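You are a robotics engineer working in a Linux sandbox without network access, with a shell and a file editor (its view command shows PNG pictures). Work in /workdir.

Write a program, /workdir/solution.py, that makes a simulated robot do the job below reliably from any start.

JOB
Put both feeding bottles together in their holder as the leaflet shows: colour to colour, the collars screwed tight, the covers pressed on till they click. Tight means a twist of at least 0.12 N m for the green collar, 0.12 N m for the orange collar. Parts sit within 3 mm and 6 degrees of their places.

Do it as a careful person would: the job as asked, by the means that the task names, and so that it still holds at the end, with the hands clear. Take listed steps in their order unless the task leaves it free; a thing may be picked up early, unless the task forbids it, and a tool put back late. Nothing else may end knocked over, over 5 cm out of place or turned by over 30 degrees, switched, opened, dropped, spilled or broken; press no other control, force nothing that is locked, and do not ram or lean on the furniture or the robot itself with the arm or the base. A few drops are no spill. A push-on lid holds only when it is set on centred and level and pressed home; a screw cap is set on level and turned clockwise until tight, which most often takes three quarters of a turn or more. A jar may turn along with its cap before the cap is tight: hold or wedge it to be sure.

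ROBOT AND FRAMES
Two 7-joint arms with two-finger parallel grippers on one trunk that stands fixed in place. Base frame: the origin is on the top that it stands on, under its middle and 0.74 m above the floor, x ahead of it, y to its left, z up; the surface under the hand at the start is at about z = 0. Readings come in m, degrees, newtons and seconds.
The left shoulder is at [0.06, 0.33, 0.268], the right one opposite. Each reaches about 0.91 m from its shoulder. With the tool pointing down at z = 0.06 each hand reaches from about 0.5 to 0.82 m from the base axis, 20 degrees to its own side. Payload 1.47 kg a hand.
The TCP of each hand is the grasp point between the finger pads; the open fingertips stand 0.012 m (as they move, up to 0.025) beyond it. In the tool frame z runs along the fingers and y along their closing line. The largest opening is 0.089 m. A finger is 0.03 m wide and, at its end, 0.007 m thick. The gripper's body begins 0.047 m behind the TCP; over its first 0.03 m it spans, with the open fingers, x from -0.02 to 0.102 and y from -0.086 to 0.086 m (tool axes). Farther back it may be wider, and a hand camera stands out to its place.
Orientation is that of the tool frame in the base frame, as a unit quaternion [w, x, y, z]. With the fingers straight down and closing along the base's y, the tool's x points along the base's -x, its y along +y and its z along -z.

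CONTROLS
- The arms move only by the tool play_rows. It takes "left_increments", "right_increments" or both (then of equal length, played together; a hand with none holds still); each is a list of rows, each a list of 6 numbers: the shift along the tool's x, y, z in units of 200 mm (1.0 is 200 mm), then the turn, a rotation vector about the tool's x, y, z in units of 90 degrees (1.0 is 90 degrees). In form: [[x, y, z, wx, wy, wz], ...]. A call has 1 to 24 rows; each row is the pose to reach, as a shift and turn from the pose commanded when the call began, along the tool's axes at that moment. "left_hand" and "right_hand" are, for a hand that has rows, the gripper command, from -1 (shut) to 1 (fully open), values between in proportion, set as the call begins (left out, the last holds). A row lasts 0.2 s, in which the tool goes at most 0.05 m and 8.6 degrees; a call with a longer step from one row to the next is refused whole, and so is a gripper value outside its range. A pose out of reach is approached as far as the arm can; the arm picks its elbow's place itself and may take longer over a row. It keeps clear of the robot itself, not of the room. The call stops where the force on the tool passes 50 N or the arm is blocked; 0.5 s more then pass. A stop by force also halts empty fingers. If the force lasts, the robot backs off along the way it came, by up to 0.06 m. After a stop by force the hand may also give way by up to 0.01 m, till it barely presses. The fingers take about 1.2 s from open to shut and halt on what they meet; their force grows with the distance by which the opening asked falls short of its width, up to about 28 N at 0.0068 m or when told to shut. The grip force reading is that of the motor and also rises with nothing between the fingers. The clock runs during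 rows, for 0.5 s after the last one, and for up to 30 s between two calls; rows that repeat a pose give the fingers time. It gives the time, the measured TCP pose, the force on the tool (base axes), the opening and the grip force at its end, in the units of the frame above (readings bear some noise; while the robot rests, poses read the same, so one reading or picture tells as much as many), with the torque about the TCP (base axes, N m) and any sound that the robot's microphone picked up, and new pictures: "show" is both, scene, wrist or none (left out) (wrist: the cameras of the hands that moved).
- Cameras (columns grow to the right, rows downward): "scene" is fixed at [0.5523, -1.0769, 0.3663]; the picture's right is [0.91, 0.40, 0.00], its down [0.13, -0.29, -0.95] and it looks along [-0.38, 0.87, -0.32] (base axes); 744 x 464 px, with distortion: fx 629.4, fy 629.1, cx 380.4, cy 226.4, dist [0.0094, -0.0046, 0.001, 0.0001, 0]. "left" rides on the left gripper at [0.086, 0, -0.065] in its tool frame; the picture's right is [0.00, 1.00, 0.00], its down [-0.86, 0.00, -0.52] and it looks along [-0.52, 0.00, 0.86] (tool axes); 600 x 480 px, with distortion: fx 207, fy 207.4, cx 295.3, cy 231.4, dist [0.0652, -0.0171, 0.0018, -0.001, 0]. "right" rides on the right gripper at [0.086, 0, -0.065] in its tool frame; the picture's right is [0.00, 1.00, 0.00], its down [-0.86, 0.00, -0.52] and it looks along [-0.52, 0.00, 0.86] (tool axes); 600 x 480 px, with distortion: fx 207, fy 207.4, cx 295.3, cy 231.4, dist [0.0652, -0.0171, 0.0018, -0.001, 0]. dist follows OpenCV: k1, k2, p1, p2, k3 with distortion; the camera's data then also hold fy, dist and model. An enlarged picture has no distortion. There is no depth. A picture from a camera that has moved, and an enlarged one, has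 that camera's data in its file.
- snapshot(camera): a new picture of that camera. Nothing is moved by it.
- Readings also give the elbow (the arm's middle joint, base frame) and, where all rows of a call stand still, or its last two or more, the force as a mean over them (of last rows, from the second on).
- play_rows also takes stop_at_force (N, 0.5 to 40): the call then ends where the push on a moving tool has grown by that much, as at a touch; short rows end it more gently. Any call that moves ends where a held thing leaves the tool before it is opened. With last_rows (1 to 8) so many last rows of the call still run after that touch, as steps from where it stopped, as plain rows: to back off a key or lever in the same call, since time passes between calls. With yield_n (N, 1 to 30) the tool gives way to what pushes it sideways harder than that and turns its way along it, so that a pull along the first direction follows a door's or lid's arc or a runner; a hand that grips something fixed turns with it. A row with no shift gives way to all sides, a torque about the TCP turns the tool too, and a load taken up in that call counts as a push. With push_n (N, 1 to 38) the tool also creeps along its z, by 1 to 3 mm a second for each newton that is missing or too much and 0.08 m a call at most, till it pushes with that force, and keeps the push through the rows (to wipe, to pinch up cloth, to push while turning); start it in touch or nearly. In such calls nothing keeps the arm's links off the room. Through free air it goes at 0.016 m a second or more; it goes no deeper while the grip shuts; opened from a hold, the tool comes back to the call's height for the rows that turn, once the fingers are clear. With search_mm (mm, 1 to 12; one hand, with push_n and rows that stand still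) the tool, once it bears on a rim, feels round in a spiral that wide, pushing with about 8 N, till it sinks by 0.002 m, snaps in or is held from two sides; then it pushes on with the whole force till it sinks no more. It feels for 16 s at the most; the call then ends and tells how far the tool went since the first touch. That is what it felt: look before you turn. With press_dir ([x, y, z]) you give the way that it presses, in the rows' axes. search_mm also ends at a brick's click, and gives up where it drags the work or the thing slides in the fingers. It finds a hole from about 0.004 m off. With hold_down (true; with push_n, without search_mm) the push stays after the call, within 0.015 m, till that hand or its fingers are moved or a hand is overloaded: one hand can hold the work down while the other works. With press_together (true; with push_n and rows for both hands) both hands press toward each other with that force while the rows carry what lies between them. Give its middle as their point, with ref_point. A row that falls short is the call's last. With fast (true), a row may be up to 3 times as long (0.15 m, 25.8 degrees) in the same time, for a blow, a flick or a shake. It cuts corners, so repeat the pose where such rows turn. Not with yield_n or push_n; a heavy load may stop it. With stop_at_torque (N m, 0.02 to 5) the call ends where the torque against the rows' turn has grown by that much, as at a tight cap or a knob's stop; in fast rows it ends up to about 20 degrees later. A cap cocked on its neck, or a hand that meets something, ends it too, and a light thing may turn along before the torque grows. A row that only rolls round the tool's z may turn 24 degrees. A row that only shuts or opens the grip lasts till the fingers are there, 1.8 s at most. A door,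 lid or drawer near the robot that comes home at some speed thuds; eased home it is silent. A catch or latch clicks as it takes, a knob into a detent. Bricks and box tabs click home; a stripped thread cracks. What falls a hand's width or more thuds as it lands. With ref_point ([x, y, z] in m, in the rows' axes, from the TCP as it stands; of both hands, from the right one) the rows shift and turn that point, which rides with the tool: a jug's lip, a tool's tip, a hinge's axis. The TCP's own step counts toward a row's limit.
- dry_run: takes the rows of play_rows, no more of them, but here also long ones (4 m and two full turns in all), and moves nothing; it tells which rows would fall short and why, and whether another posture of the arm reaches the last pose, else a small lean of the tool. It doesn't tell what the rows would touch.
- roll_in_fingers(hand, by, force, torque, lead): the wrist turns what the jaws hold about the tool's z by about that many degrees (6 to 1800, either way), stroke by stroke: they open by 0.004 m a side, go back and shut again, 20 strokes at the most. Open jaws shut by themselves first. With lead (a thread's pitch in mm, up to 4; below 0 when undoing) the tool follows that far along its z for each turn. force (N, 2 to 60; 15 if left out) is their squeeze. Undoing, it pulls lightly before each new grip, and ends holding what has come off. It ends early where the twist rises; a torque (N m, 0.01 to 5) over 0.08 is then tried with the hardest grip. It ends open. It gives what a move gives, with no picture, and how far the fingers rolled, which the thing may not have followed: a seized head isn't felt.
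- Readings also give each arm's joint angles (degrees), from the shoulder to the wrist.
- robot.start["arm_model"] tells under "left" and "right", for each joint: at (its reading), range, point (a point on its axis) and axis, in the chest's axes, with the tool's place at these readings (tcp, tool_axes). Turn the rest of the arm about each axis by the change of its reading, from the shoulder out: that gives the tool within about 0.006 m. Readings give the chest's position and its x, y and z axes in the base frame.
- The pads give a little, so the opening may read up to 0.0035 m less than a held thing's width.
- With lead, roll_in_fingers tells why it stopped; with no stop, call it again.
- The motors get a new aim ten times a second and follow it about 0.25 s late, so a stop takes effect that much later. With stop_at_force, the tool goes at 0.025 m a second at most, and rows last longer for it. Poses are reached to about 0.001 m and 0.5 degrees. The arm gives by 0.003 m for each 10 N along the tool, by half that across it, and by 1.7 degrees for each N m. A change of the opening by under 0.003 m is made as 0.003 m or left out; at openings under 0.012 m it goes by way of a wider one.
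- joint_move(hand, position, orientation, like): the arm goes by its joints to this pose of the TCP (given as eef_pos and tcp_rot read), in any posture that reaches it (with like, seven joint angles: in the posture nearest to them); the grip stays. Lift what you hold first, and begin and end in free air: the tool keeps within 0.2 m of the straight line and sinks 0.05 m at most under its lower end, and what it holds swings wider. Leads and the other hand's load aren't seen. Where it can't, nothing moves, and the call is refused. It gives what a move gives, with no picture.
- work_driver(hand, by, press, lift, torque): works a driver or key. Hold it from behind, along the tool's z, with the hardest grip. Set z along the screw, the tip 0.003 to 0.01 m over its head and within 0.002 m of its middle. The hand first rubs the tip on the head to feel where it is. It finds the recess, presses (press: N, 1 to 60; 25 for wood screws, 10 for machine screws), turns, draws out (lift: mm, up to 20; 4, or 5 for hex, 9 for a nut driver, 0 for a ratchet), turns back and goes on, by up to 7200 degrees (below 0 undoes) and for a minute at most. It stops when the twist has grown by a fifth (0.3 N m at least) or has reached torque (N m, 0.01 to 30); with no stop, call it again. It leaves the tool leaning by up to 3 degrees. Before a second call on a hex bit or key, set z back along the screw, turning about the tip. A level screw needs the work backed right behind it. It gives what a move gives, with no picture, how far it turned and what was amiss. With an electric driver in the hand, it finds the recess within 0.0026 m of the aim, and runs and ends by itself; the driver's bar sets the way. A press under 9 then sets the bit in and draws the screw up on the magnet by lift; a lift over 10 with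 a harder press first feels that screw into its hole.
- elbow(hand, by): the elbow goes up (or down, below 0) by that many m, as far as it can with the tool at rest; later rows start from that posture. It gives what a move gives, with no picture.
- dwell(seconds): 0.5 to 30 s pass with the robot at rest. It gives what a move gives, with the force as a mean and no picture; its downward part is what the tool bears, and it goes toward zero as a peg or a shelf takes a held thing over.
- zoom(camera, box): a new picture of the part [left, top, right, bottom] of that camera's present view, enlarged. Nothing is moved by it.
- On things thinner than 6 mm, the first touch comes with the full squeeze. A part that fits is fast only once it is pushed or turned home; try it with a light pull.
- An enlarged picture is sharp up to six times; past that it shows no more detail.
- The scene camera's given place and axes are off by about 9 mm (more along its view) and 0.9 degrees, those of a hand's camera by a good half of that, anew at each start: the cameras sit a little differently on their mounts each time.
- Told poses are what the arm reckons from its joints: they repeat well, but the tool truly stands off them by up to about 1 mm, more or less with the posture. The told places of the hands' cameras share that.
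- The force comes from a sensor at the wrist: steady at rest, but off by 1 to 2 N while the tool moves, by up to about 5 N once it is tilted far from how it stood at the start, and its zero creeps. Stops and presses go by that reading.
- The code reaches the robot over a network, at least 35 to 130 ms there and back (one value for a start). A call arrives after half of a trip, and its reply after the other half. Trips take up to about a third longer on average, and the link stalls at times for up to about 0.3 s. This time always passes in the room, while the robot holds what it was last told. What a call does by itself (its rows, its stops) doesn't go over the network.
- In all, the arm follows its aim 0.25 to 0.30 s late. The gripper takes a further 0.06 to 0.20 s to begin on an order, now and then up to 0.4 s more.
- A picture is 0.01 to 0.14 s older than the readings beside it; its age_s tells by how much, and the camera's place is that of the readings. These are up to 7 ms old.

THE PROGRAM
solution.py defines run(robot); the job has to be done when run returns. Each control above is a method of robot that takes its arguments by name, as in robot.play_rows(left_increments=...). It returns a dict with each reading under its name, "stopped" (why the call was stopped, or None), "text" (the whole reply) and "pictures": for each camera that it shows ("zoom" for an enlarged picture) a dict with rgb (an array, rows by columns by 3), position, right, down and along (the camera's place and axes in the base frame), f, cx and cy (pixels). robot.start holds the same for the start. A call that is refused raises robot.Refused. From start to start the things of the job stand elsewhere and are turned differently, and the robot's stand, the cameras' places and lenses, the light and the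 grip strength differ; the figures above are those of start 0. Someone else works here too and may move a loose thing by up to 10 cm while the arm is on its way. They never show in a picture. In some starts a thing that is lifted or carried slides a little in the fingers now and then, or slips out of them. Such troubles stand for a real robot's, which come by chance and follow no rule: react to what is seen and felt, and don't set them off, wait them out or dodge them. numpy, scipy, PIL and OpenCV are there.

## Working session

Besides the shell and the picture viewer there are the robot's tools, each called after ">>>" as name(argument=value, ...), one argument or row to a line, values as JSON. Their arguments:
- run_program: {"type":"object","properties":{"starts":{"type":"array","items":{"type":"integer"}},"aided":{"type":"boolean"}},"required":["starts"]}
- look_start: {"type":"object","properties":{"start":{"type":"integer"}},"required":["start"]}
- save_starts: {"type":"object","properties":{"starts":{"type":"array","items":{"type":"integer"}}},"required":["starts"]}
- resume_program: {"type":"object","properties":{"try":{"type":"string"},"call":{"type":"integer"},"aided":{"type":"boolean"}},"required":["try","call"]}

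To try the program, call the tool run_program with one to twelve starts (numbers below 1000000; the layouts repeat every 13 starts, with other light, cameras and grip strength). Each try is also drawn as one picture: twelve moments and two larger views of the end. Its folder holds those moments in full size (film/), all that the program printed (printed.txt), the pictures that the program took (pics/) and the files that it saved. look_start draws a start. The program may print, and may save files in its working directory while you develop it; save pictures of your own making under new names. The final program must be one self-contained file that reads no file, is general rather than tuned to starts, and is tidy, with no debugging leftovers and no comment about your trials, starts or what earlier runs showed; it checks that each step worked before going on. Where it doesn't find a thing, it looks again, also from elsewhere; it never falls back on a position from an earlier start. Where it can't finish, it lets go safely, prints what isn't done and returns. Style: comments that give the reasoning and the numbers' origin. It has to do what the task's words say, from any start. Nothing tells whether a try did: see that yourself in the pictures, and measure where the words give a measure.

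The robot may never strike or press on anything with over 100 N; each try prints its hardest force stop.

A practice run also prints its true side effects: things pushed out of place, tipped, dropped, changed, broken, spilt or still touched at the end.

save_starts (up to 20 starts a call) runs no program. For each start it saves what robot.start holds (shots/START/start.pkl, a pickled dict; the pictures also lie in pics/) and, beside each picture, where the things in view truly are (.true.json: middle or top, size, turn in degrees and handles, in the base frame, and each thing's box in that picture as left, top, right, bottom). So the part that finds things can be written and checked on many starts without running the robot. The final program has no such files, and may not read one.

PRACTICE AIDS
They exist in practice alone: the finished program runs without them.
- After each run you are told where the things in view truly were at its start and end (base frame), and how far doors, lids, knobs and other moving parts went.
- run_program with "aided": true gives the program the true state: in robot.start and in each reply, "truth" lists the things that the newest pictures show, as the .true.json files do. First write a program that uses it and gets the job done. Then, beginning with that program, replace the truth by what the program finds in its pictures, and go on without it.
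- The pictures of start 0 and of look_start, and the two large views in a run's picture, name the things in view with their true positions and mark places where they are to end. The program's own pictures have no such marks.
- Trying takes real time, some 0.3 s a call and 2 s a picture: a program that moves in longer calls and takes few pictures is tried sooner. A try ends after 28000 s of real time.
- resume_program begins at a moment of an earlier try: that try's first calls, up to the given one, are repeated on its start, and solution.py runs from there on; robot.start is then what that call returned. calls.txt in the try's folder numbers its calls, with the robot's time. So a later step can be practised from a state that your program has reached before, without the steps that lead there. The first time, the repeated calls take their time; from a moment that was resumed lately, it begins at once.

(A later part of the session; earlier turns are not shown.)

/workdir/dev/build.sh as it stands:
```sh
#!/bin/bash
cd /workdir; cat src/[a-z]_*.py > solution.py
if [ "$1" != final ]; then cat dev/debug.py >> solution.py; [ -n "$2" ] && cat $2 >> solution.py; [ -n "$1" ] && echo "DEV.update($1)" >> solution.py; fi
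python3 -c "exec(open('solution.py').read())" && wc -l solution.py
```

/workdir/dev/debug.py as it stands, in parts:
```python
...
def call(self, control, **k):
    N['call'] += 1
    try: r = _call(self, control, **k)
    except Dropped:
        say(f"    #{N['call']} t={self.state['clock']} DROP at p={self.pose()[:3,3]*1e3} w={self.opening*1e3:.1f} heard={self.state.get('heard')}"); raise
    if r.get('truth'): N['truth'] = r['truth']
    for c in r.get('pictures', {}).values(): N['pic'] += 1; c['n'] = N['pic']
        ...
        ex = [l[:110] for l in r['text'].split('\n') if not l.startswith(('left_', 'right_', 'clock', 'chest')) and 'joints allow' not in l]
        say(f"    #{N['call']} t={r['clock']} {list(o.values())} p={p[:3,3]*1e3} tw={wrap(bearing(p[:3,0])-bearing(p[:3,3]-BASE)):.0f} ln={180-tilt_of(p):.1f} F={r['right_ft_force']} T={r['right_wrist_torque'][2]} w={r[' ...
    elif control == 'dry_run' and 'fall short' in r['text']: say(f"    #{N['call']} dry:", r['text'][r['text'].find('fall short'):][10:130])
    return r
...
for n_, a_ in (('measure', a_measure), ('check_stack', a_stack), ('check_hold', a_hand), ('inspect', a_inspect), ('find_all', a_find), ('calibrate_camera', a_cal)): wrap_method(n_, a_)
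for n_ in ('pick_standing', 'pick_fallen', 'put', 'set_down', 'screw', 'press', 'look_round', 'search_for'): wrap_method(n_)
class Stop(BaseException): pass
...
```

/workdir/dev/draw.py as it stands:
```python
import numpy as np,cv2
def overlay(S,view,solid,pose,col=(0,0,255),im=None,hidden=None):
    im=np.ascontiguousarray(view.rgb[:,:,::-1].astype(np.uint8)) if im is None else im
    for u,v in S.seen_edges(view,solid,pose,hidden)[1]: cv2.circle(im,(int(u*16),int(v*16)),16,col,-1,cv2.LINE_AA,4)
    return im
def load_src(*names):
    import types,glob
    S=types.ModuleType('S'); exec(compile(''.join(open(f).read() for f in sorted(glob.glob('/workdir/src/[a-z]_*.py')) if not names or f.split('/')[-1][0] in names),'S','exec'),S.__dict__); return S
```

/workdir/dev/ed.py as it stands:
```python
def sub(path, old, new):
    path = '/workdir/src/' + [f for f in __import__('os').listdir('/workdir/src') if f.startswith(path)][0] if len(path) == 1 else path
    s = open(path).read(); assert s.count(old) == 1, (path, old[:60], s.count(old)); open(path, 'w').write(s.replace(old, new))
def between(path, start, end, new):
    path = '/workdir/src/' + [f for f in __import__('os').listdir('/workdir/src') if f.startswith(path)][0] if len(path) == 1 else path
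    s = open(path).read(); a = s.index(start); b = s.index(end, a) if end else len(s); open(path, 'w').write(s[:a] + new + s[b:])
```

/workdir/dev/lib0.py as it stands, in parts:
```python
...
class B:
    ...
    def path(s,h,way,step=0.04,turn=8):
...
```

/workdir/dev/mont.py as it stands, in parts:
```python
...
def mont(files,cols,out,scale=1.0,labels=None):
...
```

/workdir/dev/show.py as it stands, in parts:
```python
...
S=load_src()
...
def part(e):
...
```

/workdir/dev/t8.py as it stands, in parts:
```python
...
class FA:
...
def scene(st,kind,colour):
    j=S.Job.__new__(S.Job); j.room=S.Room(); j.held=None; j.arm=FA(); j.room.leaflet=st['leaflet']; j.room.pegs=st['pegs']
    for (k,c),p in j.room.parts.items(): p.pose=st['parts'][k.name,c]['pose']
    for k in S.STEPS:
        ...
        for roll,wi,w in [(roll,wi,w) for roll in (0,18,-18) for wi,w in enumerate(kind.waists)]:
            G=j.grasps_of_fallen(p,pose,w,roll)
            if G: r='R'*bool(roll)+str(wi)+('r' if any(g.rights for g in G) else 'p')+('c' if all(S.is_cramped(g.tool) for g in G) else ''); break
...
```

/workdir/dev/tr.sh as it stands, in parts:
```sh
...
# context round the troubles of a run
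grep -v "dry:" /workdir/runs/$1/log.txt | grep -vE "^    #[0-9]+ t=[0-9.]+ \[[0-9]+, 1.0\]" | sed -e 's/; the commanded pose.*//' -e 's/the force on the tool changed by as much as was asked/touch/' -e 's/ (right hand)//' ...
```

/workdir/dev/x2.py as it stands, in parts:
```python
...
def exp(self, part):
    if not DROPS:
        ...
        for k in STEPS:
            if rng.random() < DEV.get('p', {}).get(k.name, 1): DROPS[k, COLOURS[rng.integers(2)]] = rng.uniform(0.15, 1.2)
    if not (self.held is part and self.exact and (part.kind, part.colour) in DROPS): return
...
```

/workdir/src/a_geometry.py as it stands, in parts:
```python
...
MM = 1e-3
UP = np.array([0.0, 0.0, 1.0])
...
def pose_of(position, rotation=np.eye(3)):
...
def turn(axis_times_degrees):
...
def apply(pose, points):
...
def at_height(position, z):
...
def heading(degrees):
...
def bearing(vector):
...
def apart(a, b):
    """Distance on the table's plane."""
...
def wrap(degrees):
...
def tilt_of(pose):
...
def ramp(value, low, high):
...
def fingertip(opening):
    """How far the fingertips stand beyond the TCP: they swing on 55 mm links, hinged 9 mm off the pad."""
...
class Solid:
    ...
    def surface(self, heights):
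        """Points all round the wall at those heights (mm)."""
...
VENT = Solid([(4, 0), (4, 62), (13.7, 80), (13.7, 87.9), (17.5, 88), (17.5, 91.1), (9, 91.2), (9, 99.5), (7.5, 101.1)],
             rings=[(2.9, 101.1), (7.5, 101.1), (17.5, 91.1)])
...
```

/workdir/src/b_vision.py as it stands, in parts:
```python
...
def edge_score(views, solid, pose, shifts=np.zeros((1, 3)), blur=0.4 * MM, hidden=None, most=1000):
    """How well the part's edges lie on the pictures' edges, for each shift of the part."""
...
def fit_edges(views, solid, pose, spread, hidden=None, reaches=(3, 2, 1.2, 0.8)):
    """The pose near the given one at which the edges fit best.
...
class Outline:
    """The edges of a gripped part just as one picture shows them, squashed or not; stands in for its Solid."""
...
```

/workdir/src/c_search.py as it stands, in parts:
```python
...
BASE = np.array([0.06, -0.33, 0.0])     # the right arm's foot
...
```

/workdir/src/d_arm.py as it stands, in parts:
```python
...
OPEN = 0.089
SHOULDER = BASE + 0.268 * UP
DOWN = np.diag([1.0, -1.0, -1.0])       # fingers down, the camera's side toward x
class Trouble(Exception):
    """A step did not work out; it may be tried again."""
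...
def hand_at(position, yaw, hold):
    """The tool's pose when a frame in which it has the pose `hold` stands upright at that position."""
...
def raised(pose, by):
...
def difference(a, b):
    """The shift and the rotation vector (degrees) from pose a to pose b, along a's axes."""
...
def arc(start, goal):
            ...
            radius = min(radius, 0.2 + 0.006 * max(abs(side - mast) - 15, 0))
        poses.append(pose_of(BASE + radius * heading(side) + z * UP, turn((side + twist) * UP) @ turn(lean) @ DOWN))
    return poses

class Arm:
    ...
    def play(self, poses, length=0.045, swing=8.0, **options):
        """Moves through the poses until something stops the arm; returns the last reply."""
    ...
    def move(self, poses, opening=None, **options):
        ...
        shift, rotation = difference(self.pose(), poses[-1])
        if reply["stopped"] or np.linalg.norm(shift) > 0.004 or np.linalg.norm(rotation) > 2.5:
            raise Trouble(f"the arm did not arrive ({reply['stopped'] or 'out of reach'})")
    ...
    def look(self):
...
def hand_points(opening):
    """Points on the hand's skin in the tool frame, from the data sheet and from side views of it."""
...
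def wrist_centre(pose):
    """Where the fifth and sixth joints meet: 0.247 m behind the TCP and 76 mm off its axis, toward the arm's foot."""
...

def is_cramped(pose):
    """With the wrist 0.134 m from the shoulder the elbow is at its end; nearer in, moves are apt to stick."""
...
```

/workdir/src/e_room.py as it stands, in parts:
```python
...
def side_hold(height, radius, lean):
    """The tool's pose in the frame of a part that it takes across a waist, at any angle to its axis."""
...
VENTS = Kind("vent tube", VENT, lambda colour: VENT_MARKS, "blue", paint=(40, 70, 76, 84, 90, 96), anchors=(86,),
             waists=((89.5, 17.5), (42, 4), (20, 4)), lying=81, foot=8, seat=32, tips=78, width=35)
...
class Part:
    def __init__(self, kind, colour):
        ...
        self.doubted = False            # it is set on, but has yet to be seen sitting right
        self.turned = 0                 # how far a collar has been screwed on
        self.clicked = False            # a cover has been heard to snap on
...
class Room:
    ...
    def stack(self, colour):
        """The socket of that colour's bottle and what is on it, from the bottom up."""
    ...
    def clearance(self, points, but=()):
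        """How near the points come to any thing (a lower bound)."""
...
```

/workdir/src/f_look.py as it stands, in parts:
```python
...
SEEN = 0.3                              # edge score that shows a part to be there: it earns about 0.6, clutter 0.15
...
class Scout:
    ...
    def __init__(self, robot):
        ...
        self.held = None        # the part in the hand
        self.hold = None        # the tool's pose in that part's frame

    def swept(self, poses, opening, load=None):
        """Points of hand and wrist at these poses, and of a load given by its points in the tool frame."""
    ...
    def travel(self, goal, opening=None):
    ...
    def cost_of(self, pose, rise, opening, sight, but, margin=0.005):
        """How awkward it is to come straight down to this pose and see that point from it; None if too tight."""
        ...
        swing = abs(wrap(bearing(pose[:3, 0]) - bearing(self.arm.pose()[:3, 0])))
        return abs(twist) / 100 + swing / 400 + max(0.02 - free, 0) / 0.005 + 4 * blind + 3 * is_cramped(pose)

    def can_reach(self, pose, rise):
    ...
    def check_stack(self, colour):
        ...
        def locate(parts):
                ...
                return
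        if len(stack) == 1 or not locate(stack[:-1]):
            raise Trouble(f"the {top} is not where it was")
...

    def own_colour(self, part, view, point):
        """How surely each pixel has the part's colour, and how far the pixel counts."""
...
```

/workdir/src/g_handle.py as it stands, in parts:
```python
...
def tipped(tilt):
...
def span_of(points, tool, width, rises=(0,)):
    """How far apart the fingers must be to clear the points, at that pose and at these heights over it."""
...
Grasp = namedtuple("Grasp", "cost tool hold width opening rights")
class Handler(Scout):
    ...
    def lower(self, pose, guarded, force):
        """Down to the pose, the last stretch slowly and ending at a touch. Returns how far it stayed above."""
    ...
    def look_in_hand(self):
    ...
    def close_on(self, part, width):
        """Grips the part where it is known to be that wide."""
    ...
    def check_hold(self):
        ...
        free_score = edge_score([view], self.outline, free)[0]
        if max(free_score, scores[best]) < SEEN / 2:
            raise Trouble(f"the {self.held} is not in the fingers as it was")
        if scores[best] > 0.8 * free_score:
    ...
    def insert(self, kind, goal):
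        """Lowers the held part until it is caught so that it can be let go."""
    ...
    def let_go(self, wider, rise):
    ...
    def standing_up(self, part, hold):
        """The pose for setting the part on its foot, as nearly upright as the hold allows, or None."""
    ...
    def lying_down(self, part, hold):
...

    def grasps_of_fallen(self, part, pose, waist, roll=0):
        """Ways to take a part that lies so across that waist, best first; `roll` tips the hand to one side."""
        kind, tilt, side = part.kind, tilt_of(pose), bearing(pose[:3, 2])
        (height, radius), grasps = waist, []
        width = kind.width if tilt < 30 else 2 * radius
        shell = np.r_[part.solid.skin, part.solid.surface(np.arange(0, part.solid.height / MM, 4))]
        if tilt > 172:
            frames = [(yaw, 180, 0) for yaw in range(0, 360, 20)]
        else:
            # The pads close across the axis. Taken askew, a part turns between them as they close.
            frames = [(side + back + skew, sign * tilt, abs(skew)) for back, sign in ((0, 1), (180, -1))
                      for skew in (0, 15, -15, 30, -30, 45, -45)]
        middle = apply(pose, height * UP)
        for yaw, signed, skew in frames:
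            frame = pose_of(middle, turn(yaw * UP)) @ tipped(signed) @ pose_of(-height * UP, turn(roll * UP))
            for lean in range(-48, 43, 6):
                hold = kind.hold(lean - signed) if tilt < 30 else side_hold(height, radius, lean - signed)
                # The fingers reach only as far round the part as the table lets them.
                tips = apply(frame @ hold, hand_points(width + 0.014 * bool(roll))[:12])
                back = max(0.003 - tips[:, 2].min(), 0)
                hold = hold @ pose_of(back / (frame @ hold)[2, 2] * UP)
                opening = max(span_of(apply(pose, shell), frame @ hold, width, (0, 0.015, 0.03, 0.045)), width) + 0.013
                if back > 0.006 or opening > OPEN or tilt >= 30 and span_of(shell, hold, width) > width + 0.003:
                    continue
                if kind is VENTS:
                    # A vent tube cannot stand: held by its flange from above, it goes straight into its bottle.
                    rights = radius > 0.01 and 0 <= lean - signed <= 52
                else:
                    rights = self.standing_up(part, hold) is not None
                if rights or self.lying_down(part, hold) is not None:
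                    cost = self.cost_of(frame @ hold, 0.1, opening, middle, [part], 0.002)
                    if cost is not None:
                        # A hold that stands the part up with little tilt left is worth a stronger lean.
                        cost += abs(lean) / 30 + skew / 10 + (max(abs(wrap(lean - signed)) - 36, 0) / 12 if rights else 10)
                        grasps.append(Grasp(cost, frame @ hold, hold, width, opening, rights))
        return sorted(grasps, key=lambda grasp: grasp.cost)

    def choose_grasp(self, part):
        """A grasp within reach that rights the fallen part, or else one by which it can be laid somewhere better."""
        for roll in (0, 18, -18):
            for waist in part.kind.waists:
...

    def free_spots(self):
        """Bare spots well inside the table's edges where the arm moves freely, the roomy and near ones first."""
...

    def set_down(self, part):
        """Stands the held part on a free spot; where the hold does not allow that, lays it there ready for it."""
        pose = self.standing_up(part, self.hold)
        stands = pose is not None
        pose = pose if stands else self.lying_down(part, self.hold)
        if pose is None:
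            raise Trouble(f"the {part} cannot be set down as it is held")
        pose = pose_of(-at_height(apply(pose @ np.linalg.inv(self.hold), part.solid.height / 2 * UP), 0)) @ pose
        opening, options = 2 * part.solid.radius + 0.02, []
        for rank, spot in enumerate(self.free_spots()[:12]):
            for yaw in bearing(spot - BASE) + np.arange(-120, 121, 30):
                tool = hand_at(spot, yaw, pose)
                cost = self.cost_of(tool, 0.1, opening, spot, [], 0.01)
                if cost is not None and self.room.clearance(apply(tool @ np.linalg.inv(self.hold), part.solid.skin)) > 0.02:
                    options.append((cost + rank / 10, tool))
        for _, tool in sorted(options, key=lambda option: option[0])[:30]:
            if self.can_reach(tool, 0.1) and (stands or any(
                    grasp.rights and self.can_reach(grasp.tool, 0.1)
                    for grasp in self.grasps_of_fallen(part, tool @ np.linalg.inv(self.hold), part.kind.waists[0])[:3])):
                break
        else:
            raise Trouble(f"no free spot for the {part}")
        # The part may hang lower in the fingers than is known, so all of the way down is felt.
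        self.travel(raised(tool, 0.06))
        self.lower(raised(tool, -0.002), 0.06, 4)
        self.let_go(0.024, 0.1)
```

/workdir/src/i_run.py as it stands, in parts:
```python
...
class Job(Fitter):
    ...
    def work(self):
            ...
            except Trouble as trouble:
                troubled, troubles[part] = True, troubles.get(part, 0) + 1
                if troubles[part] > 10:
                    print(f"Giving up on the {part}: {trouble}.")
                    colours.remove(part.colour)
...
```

```bash
cd /workdir && f() { sed -e 's/; the commanded pose.*//' -e 's/the force on the tool changed by as much as was asked/touch/' -e 's/ (right hand)//' -e 's/ of the [a-z]* bottle//' -e 's/  */ /g' | grep -v dry: | cut -c1-200; }; sed -n '/^pick_standing.*#31/,/TROUBLE/p' runs/027_start58/log.txt | f; echo ...;  sed -n '/^pick_fallen.*#217/,/TROUBLE/p' runs/027_start58/log.txt | f
```

```text
pick_standing green bottle #31
 #83 t=51.9 [13, 0.62] p=[133.2 -44.6 169.7] tw=-30 ln=26.1 F=[-0.5, -1.0, -0.2] T=-0.03 w=72.0 g=0.0 
 measure green bottle pic12 moved=[0.2 0.1] score=0.72 err=[-0.6 0.5 0. ] tilt=0
 #85 t=53.1 [2] p=[136.5 -44.1 149.6] tw=-30 ln=25.8 F=[-0.4, -1.2, -0.3] T=-0.04 w=72.0 g=0.0 
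 #86 t=56.5 [14, 6] p=[135.5 -44.5 82.4] tw=-30 ln=25.8 F=[-0.7, -0.9, -0.7] T=-0.02 w=72.0 g=0.0 
 measure green bottle pic13 moved=[-0.4 -0.2] score=0.62 err=[-1. 0.3 0. ] tilt=0
 #88 t=58.5 [1, -1.0] p=[135.7 -44.5 82.4] tw=-30 ln=26.1 F=[-0.4, -1.3, -0.3] T=-0.05 w=50.8 g=27.4 
put green bottle #89
 #91 t=62.6 [16] p=[ 115.4 -198.4 181.7] tw=14 ln=26.1 F=[-0.5, -0.6, -0.1] T=0.02 w=50.4 g=26.0 
 stack socket pic15 moved=[-0.2 1.4] scores=[0.58, 0.58] top=[-0. 0.] err=[-0.5 0.6 0. ] tilt=0
 hold pic16 slide=10.5 s=0.31 free=[ -3.5 0. -11.1] [ 0.1 7.4 -0. ] s=0.36 exact=True true-mine middle (tool) [4.8 0.8 7.5] tilt 3
 #94 t=64.5 [3] p=[ 116.4 -195.8 136.5] tw=14 ln=26.0 F=[-0.7, -0.5, 0.2] T=0.03 w=49.9 g=25.4 
 #95 t=65.5 [8, 5] p=[ 116.5 -196.5 135.7] tw=15 ln=26.1 F=[-0.6, -0.9, 0.1] T=0.03 w=50.4 g=25.6 ['stopped in row 2: touch
 #96 t=82.5 [12, 8, 4] p=[ 117.9 -198.5 131.3] tw=15 ln=24.0 F=[-1.2, -0.5, 6.0] T=0.02 w=50.4 g=25.4 ['the right tool went since the first touch: [0.0015, -0.0026, -0.0043]'] 
 #97 t=83.7 [3] p=[ 117.6 -199.9 190.2] tw=15 ln=24.2 F=[-0.7, -0.5, -0.9] T=0.03 w=50.4 g=25.7 
 TROUBLE the green bottle caught 30 mm above its seat
...
pick_fallen vent tube #217
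 #219 t=239.8 [5, 0.08] p=[112.2 -87.6 131.3] tw=-68 ln=42.1 F=[0.0, 0.8, 1.4] T=-0.08 w=48.3 g=0.1 
 #220 t=241.0 [3] p=[112.8 -86.9 71.5] tw=-68 ln=42.1 F=[-0.3, 0.5, 1.2] T=-0.06 w=48.3 g=0.0 
 #221 t=243.4 [9, 6] p=[111.4 -87.5 30.4] tw=-68 ln=42.0 F=[-0.5, 0.6, 1.4] T=-0.07 w=48.3 g=0.1 
 #222 t=245.1 [1, -1.0] p=[111.2 -87.6 30.6] tw=-68 ln=42.0 F=[-0.6, 1.2, 2.1] T=-0.09 w=32.9 g=27.7 
put vent tube #223
 #225 t=250.4 [22] p=[ 125.7 -155.9 242.4] tw=-12 ln=25.4 F=[-0.2, -0.9, -0.7] T=-0.02 w=32.4 g=27.7 
 #226 t=251.7 [3] p=[ 119.3 -186.5 255.1] tw=-2 ln=38.5 F=[-0.4, -1.2, -0.8] T=-0.01 w=32.4 g=27.7 
 stack green bottle pic52 moved=[0. 1.1] scores=[0.65, 0.65] top=[-0. -0.] err=[-0.6 1.6 0. ] tilt=0
 hold pic53 slide=-0.8 s=0.14 free=[-1. 4.6 0.5] [ 3. 0.7 -0. ] s=0.27 exact=True true-mine middle (tool) [ 0.6 -10.3 -3.1] tilt 16
 #229 t=253.6 [4] p=[ 117.9 -185.2 170.8] tw=-4 ln=38.0 F=[-0.6, -1.4, -0.6] T=0.01 w=32.4 g=28.0 
 #230 t=255.1 [4, 5] p=[ 117.9 -183.1 158.7] tw=-5 ln=37.9 F=[-1.1, -0.7, -0.6] T=0.03 w=32.0 g=27.9 ['stopped in row 4: touch
 #231 t=256.4 [1, 0.08] p=[ 118.3 -184.2 158.7] tw=-4 ln=37.9 F=[-0.9, -1.2, -0.6] T=0.01 w=48.1 g=0.1 
 #232 t=257.5 [2] p=[ 118. -184.9 201.2] tw=-4 ln=37.9 F=[-0.6, -1.3, -1.1] T=0.01 w=47.6 g=0.0 
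 TROUBLE the vent tube is not where it was
```

```bash
cd /workdir && python3 - <<'EOF'
import sys,glob; sys.path.insert(0,'dev')
from mont import mont
def f(r,n): return sorted(glob.glob(f'runs/{r}/pics/*.png'))[n-1]
print(f('027_start54',36))
L=[('027_start54',36),('027_start54',38),('027_start54',58),('027_start54',60),('027_start58',51),('027_start58',53)]
mont([f(*a) for a in L],3,'out/m1.png',0.7,[f'{a[0][-2:]}:{a[1]}' for a in L])
EOF
for r in 027_start61 027_start63 027_start57 026_start47; do echo $r; grep -A14 "^pick_fallen vent" runs/$r/log.txt | grep -E "\-1.0\]|hold pic" | cut -c1-190; done
```

```text
runs/027_start54/pics/129_zoom.png
027_start61
027_start63
027_start57
026_start47
    #324 t=479.4 [1, -1.0] p=[ 305.6 -249.4   35. ] tw=57 ln=5.8 F=[0.1, 0.1, 0.5] T=-0.02 w=32.8 g=27.7  
    #342 t=507.1 [1, -1.0] p=[ 429.5 -385.4   33.4] tw=16 ln=30.2 F=[0.2, 0.1, -0.4] T=-0.02 w=32.8 g=27.9  
  hold pic105 slide=0.0 s=0.70 free=[ 0.1  0.1 -0.1] [ 0. -0.  0.] s=0.71 exact=True  true-mine middle (tool) [ 2.2 -0.2 -0.9] tilt 1
```

View /workdir/out/m1.png

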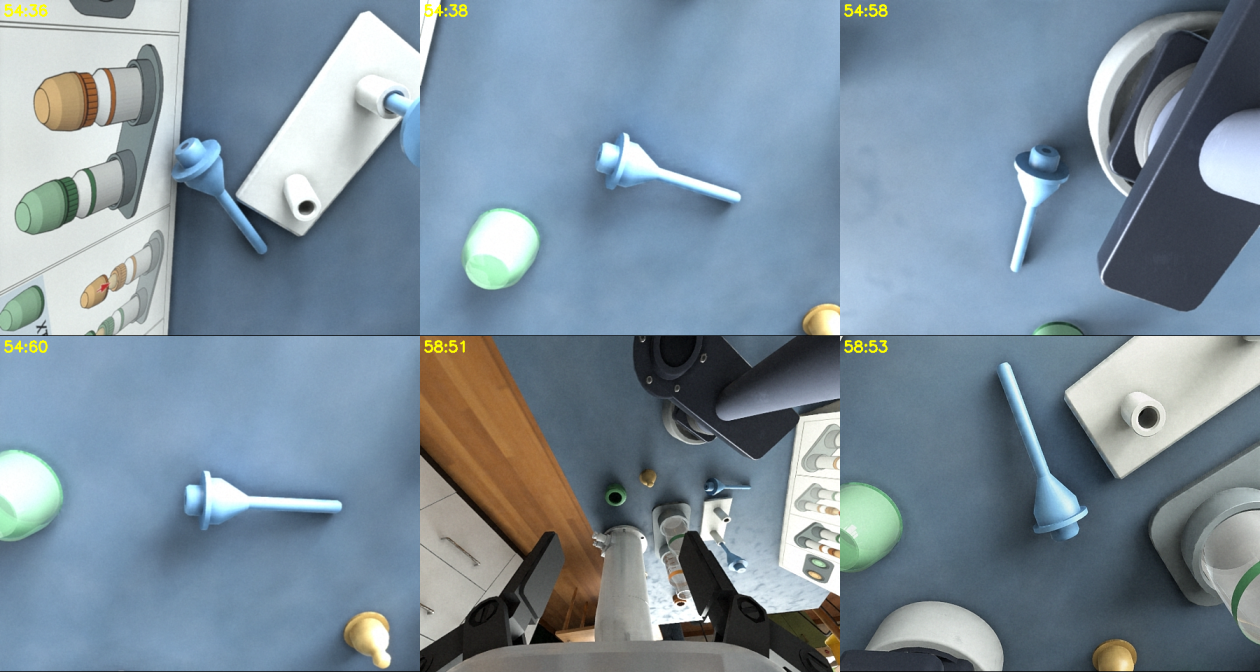

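```bash
cd /workdir && sed -n 1,14p dev/show.py | cut -c1-200; cat > dev/pp.py <<'EOF'
# python3 dev/pp.py cols scale RUN:n ...  -> out/m1.png, plain pictures by log number
import sys,glob; sys.path.insert(0,'/workdir/dev')
from mont import mont
def f(a):
    r,n=a.split(':'); return [p for p in sorted(glob.glob(f'/workdir/runs/{r}/pics/*.png')) if not p.split('/')[-1].startswith('000')][int(n)-1]
mont([f(a) for a in sys.argv[3:]],int(sys.argv[1]),'/workdir/out/m1.png',float(sys.argv[2]),[a[9:] for a in sys.argv[3:]])
EOF
python3 dev/pp.py 3 0.7 027_start54:36 027_start54:38 027_start54:58 027_start54:60 027_start58:51 027_start58:53
```

```text
import sys,glob,pickle,numpy as np,cv2
sys.path.insert(0,'/workdir/dev')
from draw import *; from pics import load; from mont import mont
S=load_src()
def files(run): return sorted([f for f in glob.glob(f'/workdir/runs/{run}/pics/*.png') if not f.split('/')[-1].startswith('000')],key=lambda f:int(f.split('/')[-1].split('_')[0]))
def view(run,e): return S.View(load(files(run)[e['n']-1]),e['error'],e['opening'])
def log(run): return pickle.load(open(f'/workdir/runs/{run}/log.pkl','rb'))
def part(e):
    p=S.Part([k for k in (S.SOCKETS,*S.STEPS) if k.name==e['kind']][0],e['colour']); p.placed=e.get('placed',False); return p
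def drawn(run,n):
    es=[e for e in log(run) if e.get('n')==n]
    if not es: return cv2.imread(files(run)[n-1])
    e=es[-1]; return overlay(S,view(run,e),part(e).visible_solid,S.pose_of(e['q']) if e['what']=='measure' else e['fit'])
if __name__=='__main__':
```

View /workdir/out/m1.png

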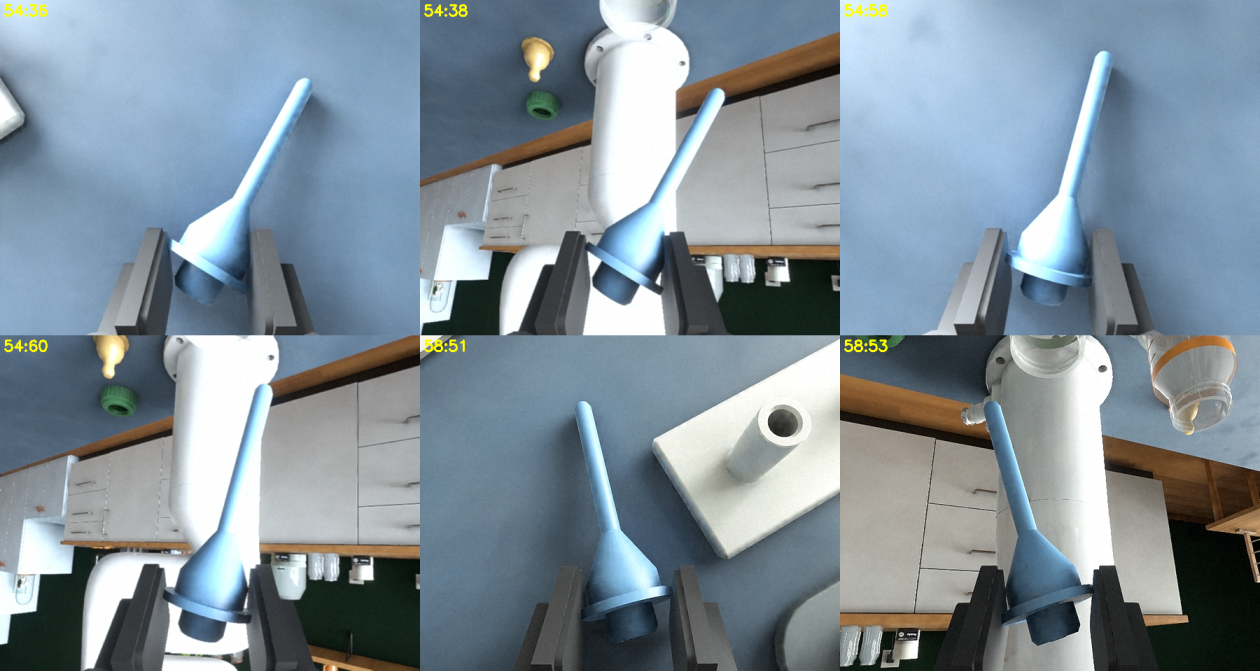

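```bash
cd /workdir && grep -n -E "stack|found" runs/027_start58/log.txt | sed -n '14,30p' | cut -c1-200; python3 dev/pp.py 3 0.7 027_start58:54 027_start58:57 027_start58:58 027_start58:16 027_start58:14 027_start58:72
```

```text
210:  stack vent tube of the orange bottle pic65 moved=[-0.4  0.7] scores=[0.61, 0.72] top=[0.  0.1] err=[-0.9 -0.4  0. ] tilt=0
221:  stack vent tube of the green bottle pic69 moved=[ 8.9 -8.2] scores=[0.17, 0.19] top=[ 0.4 -0.1] err=[ 19.2 -22.6  -5. ] tilt=8
231:  found ['socg [115, -197]', 'soco [184, -284]', 'teao [182, -428]', 'colg [-33, -205]', 'colo [373, -472]', 'covg [108, 42]', 'covo [412, -387]'] missing ['teat of the green bottle']
235:  stack vent tube of the green bottle pic75 moved=[ 9.6 -7.7] scores=[0.2, 0.18] top=[-0.5 -0.8] err=[ 20.  -22.1  -5. ] tilt=8
245:  found ['socg [115, -197]', 'soco [184, -284]', 'teao [183, -430]', 'colg [-33, -205]', 'colo [373, -472]', 'covg [108, 42]', 'covo [412, -387]'] missing ['teat of the green bottle']
249:  stack vent tube of the green bottle pic81 moved=[ 8.8 -8.4] scores=[0.14, 0.18] top=[ 0.3 -0.1] err=[ 19.2 -22.8  -5. ] tilt=8
259:  found ['socg [115, -197]', 'soco [184, -284]', 'teao [183, -430]', 'colg [-33, -205]', 'colo [373, -472]', 'covg [108, 42]', 'covo [412, -387]'] missing ['teat of the green bottle']
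263:  stack vent tube of the green bottle pic87 moved=[ 9.  -8.5] scores=[0.12, 0.13] top=[ 0.1 -0.2] err=[ 19.4 -22.9  -5. ] tilt=8
273:  found ['socg [115, -197]', 'soco [184, -284]', 'teao [183, -430]', 'colg [-33, -205]', 'colo [373, -472]', 'covg [108, 42]', 'covo [412, -387]'] missing ['teat of the green bottle']
277:  stack vent tube of the green bottle pic93 moved=[ 9.3 -8.2] scores=[0.18, 0.18] top=[-0.1 -0.2] err=[ 19.7 -22.6  -5. ] tilt=8
296:  found ['socg [115, -197]', 'soco [184, -284]', 'teao [183, -430]', 'colg [-33, -205]', 'colo [373, -472]', 'covg [108, 42]', 'covo [415, -396]'] missing ['teat of the green bottle']
325:  stack vent tube of the green bottle pic109 moved=[ 9.4 -7.8] scores=[0.19, 0.21] top=[-0.4 -0.4] err=[ 19.8 -22.2  -5. ] tilt=8
```

View /workdir/out/m1.png

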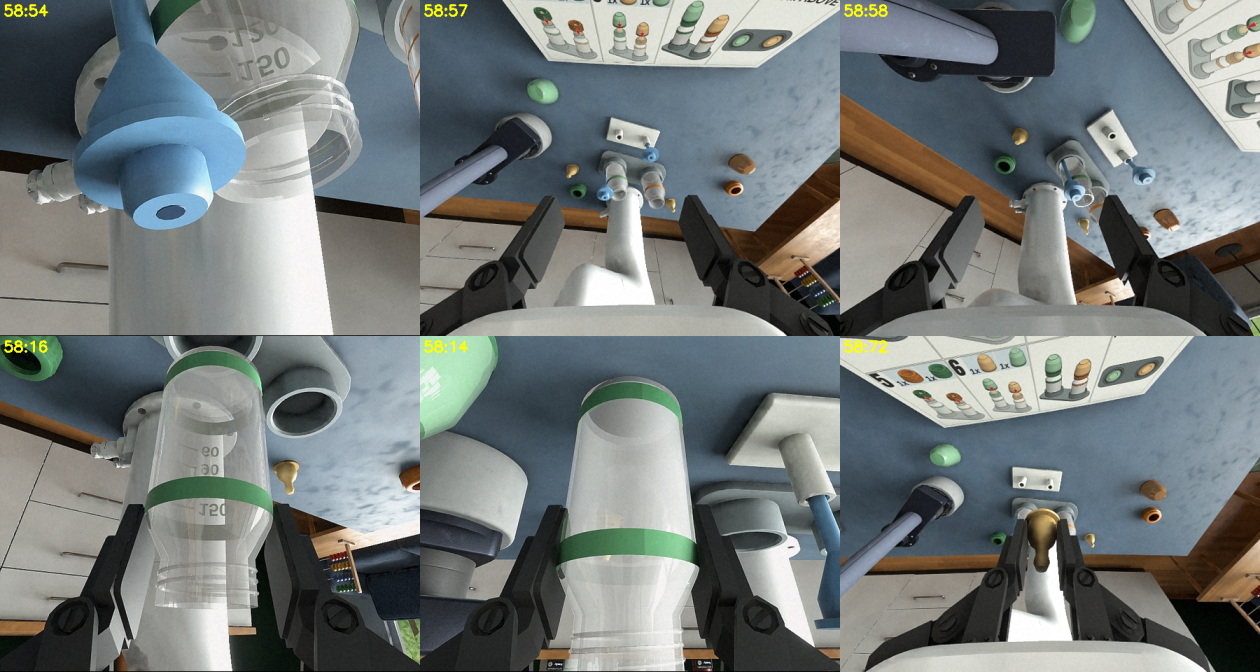

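```bash
cd /workdir && python3 - <<'EOF'
import sys; sys.path.insert(0,'dev')
from show import *
np.set_printoptions(precision=3,suppress=True)
for lean in (60,-60):
  for z in (.031,.131):
    p=np.array([.1242,-.128,z]); side=S.bearing(p-S.BASE)
    P=S.pose_of(p,S.turn((side-64)*S.UP)@S.turn([0,lean,0])@S.DOWN)
    print(lean,z,S.wrist_centre(P),np.linalg.norm(S.wrist_centre(P)-S.SHOULDER), S.apply(P,-.247*S.UP))
EOF
sed -n '/^search_for green collar #216/,/^set_down/p' runs/027_start62/log.txt | grep -v dry: | cut -c1-170
```

```text
60 0.031 [ 0.321 -0.159  0.196] 0.3202217490093631 [ 0.336 -0.097  0.155]
60 0.131 [ 0.321 -0.159  0.296] 0.3132063534261875 [ 0.336 -0.097  0.255]
-60 0.031 [-0.066 -0.229  0.174] 0.18624173945105452 [-0.087 -0.159  0.155]
-60 0.131 [-0.066 -0.229  0.274] 0.1611524480856136 [-0.087 -0.159  0.255]
search_for green collar #216
    #218 t=238.9 [9, 1.0] p=[  93.9 -131.8  200.5] tw=70 ln=0.2 F=[-0.2, -0.2, -0.2] T=0.0 w=88.7 g=0.0  
    #221 t=242.1 [11, 1.0] p=[  94.2 -132.8  200.3] tw=-70 ln=0.5 F=[-0.3, 0.0, 0.1] T=-0.01 w=88.7 g=0.1  
  inspect green collar pics[66, 67] at [  92. -144.   30.] -> mid [  93.8 -140.9   12.2] tilt 178 to 142 s=0.58 8s true [  93. -141.   11.] tilt 180
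pick_fallen green collar #222
    #224 t=256.4 [7, 0.34] p=[  94.9 -132.2  131. ] tw=0 ln=30.0 F=[0.1, -0.1, 0.2] T=-0.01 w=60.0 g=0.0  
    #225 t=257.7 [3] p=[  95.5 -132.2   81.8] tw=0 ln=30.3 F=[0.0, 0.0, 0.4] T=0.0 w=60.0 g=0.0  
    #226 t=260.6 [11, 6] p=[  95.3 -132.    30.5] tw=0 ln=29.6 F=[0.2, -0.1, 0.4] T=-0.03 w=60.0 g=0.0  
    #227 t=262.5 [1, -1.0] p=[  95.4 -132.    30.4] tw=0 ln=29.6 F=[0.1, -0.3, 0.6] T=-0.02 w=45.6 g=27.4  
set_down green collar #227
```

```bash
cd /workdir && cat > /tmp/e.py <<'EOF'
import sys; sys.path.insert(0,'dev')
from ed import *
between('d', "def is_cramped(", None, '''def elbow_room(pose):
    """How far the wrist is from the 0.134 m off the shoulder at which the elbow is at its end."""
    return np.linalg.norm(wrist_centre(pose) - SHOULDER) - 0.134


def is_cramped(pose):
    """Nearer in than this, the arm swings its elbow aside and moves are apt to stick."""
    return elbow_room(pose) < 0.009
''')
sub('d', """        poses.append(pose_of(BASE + radius * heading(side) + z * UP, turn((side + twist) * UP) @ turn(lean) @ DOWN))
""", """        pose = pose_of(BASE + radius * heading(side) + z * UP, turn((side + twist) * UP) @ turn(lean) @ DOWN)
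        while share < 1 and elbow_room(pose) < 0.025:
            pose = pose_of(0.005 * heading(side)) @ pose
        poses.append(pose)
""")
sub('d', "np.linalg.norm(shift) > 0.004 or np.linalg.norm(rotation) > 2.5", "np.linalg.norm(shift) > 0.008 or np.linalg.norm(rotation) > 3")
sub('f', """        return abs(twist) / 100 + swing / 400 + max(0.02 - free, 0) / 0.005 + 4 * blind + 3 * is_cramped(pose)
""", """        cramped = ramp(min(map(elbow_room, poses)), 0.06, 0)
        snags = sum(apart(snag[:3, 3], pose[:3, 3]) < 0.02 and np.linalg.norm(difference(snag, pose)[1]) < 20
                    for snag in self.snags)
        return abs(twist) / 100 + swing / 400 + max(0.02 - free, 0) / 0.005 + 4 * blind + 4 * cramped + 3 * snags
""")
sub('f', """        self.hold = None        # the tool's pose in that part's frame
""", """        self.hold = None        # the tool's pose in that part's frame
        self.snags = []         # the tool's poses where steps went wrong; the next try goes another way if it can
""")
between('f', "        if len(stack) == 1 or not locate(stack[:-1]):", "    def own_colour", '''        in_place = len(stack) > 1 and locate(stack[:-1])
        # A part that has been seen to sit right is given up only on a second look.
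        if top.doubted and len(stack) > 1:
            top.left_at = apply(top.pose, top.kind.anchors[-1] * UP) if in_place else None
            top.pose, top.placed, top.fastened, top.astray = None, False, False, True
        top.doubted = True
        raise Trouble(f"the {top} does not sit right" if in_place else f"the {top} is not where it was")

''')
sub('g', """        if max(free_score, scores[best]) < SEEN / 2:
""", """        if max(free_score, scores[best]) < SEEN * 0.7:
            self.exact = False
""")
between('g', "    def grasps_of_fallen(", "    def free_spots", '''    def grasps_of_fallen(self, part, pose, waist, roll=0):
        """Ways to take a part that lies so across that waist; `roll` tips the hand to one side."""
        kind, tilt, side = part.kind, tilt_of(pose), bearing(pose[:3, 2])
        height, radius = waist
        width = kind.width if tilt < 30 else 2 * radius
        shell = np.r_[part.solid.skin, part.solid.surface(np.arange(0, part.solid.height / MM, 4))]
        is_flange = kind is VENTS and radius > 0.01
        if tilt > 172:
            frames = [(yaw, 180, 0) for yaw in range(0, 360, 20)]
        else:
            # The pads close across the axis. Taken askew, a part turns between them as they close, but a disc does not.
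            frames = [(side + back + skew, sign * tilt, abs(skew)) for back, sign in ((0, 1), (180, -1))
                      for skew in (0, 15, -15, 30, -30, 45, -45)[:3 if is_flange else None]]
        for yaw, signed, skew in frames:
            frame = pose_of(apply(pose, height * UP), turn(yaw * UP)) @ tipped(signed) @ pose_of(-height * UP, turn(roll * UP))
            for lean in range(-48, 43, 6):
                hold = kind.hold(lean - signed) if tilt < 30 else side_hold(height, radius, lean - signed)
                # The fingers reach only as far round the part as the table lets them.
                tips = apply(frame @ hold, hand_points(width + 0.014 * bool(roll))[:12])
                back = max(0.003 - tips[:, 2].min(), 0)
                hold = hold @ pose_of(back / (frame @ hold)[2, 2] * UP)
                opening = max(span_of(apply(pose, shell), frame @ hold, width, (0, 0.015, 0.03, 0.045)), width) + 0.013
                if back > 0.006 or opening > OPEN or tilt >= 30 and span_of(shell, hold, width) > width + 0.003:
                    continue
                if kind is VENTS:
                    # A vent tube cannot stand: held by its flange from above, it goes straight into its bottle.
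                    rights = is_flange and not skew and 0 <= lean - signed <= 52
                else:
                    rights = self.standing_up(part, hold) is not None
                if rights or self.lying_down(part, hold) is not None:
                    # A hold that stands the part up with little tilt left is worth a stronger lean.
                    steep = max(abs(wrap(lean - signed)) - 36, 0) / 12 if rights else 10
                    yield Grasp(abs(lean) / 30 + skew / 10 + steep, frame @ hold, hold, width, opening, rights)

    def cost_of_grasp(self, part, grasp, place=np.eye(4)):
        tool = place @ grasp.tool
        cost = self.cost_of(tool, 0.1, grasp.opening, apply(tool, fingertip(grasp.width) * UP), [part], 0.002)
        return np.inf if cost is None else cost + grasp.cost

    def choose_grasp(self, part):
        """A grasp within reach that rights the fallen part, or else one by which it can be laid somewhere better."""
        ways = [(waist, roll) for roll in (0, 18, -18) for waist in part.kind.waists]
        # After two misses the next way comes first.
        first = part.misses // 2 % len(ways)
        for waist, roll in ways[first:] + ways[:first]:
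            options = [(self.cost_of_grasp(part, grasp), grasp) for grasp in self.grasps_of_fallen(part, part.pose, waist, roll)]
            grasps = [grasp for cost, grasp in sorted(options, key=lambda option: option[0]) if cost < np.inf]
            righting, plain = ([grasp for grasp in grasps if grasp.rights == wanted] for wanted in (True, False))
            for grasp in righting[:25] + plain[:30]:
                if self.can_reach(grasp.tool, 0.1):
                    return grasp
        raise Trouble(f"no way to take the fallen {part}")

    def pick_fallen(self, part):
        grasp, pose = self.choose_grasp(part), part.pose
        part.misses += 1
        self.travel(raised(grasp.tool, 0.1), grasp.opening)
        if self.lower(grasp.tool, 2 * part.solid.radius + 0.005, 6) > 0.005:
            raise Trouble(f"the fingers met something at the fallen {part}")
        self.hold = grasp.hold @ np.linalg.inv(grasp.tool) @ self.arm.pose()
        self.close_on(part, grasp.width)
        self.exact, part.misses = False, 0
        if tilt_of(pose) < 30:
            # One that stands aslant leans in or on something, and is drawn off it along its own axis.
            self.arm.play([pose_of(0.03 * pose[:3, 2]) @ self.arm.pose()], length=0.01)
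        if grasp.rights and part.kind is VENTS:
            self.find_vent_in_hand()

    def find_vent_in_hand(self):
        """Sees how the vent tube hangs; its flange may have cocked between the pads."""
        view, pivot = self.look_in_hand(), pose_of(VENTS.waists[0, 0] * UP)
        poses = [view.tool @ np.linalg.inv(self.hold) @ pivot @ pose_of(np.zeros(3), turn([cock, 0, 0])) @ np.linalg.inv(pivot)
                 for cock in range(-32, 33, 2)]
        pose = max(poses, key=lambda pose: edge_score([view], VENT, pose, blur=1.5 * MM)[0])
        pose = fit_edges([view], VENT, pose, [0.003, 0.003, 0.003, 3, 3, 0])
        self.hold, self.outline = np.linalg.inv(pose) @ view.tool, Outline(view, VENT, pose)
        self.exact = edge_score([view], VENT, pose)[0] > SEEN and abs(self.hold[2, 1]) < 0.3

''')
between('g', "    def set_down(", None, '''    def set_down(self, part):
        """Stands the held part on a free spot; where the hold does not allow that, lays it there ready for it."""
        pose = self.standing_up(part, self.hold)
        stands = pose is not None
        pose = pose if stands else self.lying_down(part, self.hold)
        if pose is None:
            raise Trouble(f"the {part} cannot be set down as it is held")
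        pose = pose_of(-at_height(apply(pose @ np.linalg.inv(self.hold), part.solid.height / 2 * UP), 0)) @ pose
        resting, opening = pose @ np.linalg.inv(self.hold), 2 * part.solid.radius + 0.02
        # A part that is laid down has to be taken up once more, and the spot must suit that grasp as well.
        grasps = [] if stands else self.grasps_of_fallen(part, resting, part.kind.waists[0])
        again = sorted(grasps, key=lambda grasp: grasp.cost)[:1]
        options = []
        for rank, spot in enumerate(self.free_spots()[:16]):
            for yaw in bearing(spot - BASE) + np.arange(-150, 151, 30):
                place = hand_at(spot, yaw, np.eye(4))
                cost = self.cost_of(place @ pose, 0.1, opening, spot, [], 0.01)
                if cost is not None and self.room.clearance(apply(place @ resting, part.solid.skin)) > 0.02:
                    options.append((cost + rank / 10 + sum(self.cost_of_grasp(part, grasp, place) for grasp in again), place))
        for _, place in sorted(options, key=lambda option: option[0])[:30]:
            if all(self.can_reach(place @ tool, 0.1) for tool in [pose] + [grasp.tool for grasp in again]):
                break
        else:
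            raise Trouble(f"no free spot for the {part}")
        # The part may hang lower in the fingers than is known, so all of the way down is felt.
        self.travel(raised(place @ pose, 0.06))
        self.lower(raised(place @ pose, -0.002), 0.06, 4)
        self.let_go(0.024, 0.1)
''')
sub('e', """        self.turned = 0                 # how far""", """        self.misses = 0                 # how often in a row the hand has failed to take it where it fell
        self.turned = 0                 # how far""")
sub('i', """                troubled, troubles[part] = True, troubles.get(part, 0) + 1
""", """                troubled, troubles[part] = True, troubles.get(part, 0) + 1
                self.snags.append(self.arm.pose())
""")
sub('dev/debug.py', """ g={r['right_grip_force']}", ex or '',""", """ g={r['right_grip_force']} e={r['right_elbow'][2]*1e3:.0f}", ex or '',""")
sub('dev/debug.py', "('pick_standing', 'pick_fallen', 'put',", "('pick_standing', 'pick_fallen', 'find_vent_in_hand', 'put',")
sub('dev/t8.py', "G=j.grasps_of_fallen(p,pose,w,roll)", "G=[g for g in j.grasps_of_fallen(p,pose,w,roll) if j.cost_of_grasp(p,g)<np.inf]")
sub('dev/t8.py', "j.arm=FA();", "j.arm=FA(); j.snags=[];")
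EOF
python3 /tmp/e.py; dev/build.sh; export OMP_NUM_THREADS=1; python3 dev/t8.py vent 60; grep -h "hold pic" runs/02[5-7]*/log.txt | awk '{print $4, $0}' | sed -e 's/.* s=\([0-9.]*\) free.* s=\([0-9.]*\) .*/\1 \2/' | awk '{print ($1>$2?$1:$2)}' | sort -n | head -12 | tr '\n' ' '
```

```text
1946 solution.py
vent tube 12 layouts {'0p': 27, '0pc': 1, '0r': 13, '1p': 14, '2p': 1, 'R0p': 1, 'R0pc': 1, 'R1p': 2} 49s
0.17 0.19 0.20 0.27 0.36 0.40 0.45 0.47 0.50 0.50 0.51 0.55 
```

```bash
cd /workdir && dev/build.sh "troubles=10, hook=exp, p={'bottle':0.4,'vent tube':1,'teat':0.4,'collar':0.4,'cover':0.4}, seed=3" dev/x2.py && sed -i 's/rng.uniform(0.15, 1.2)/rng.uniform(0.2, 0.9)/' solution.py dev/x2.py
```

```text
1966 solution.py
```

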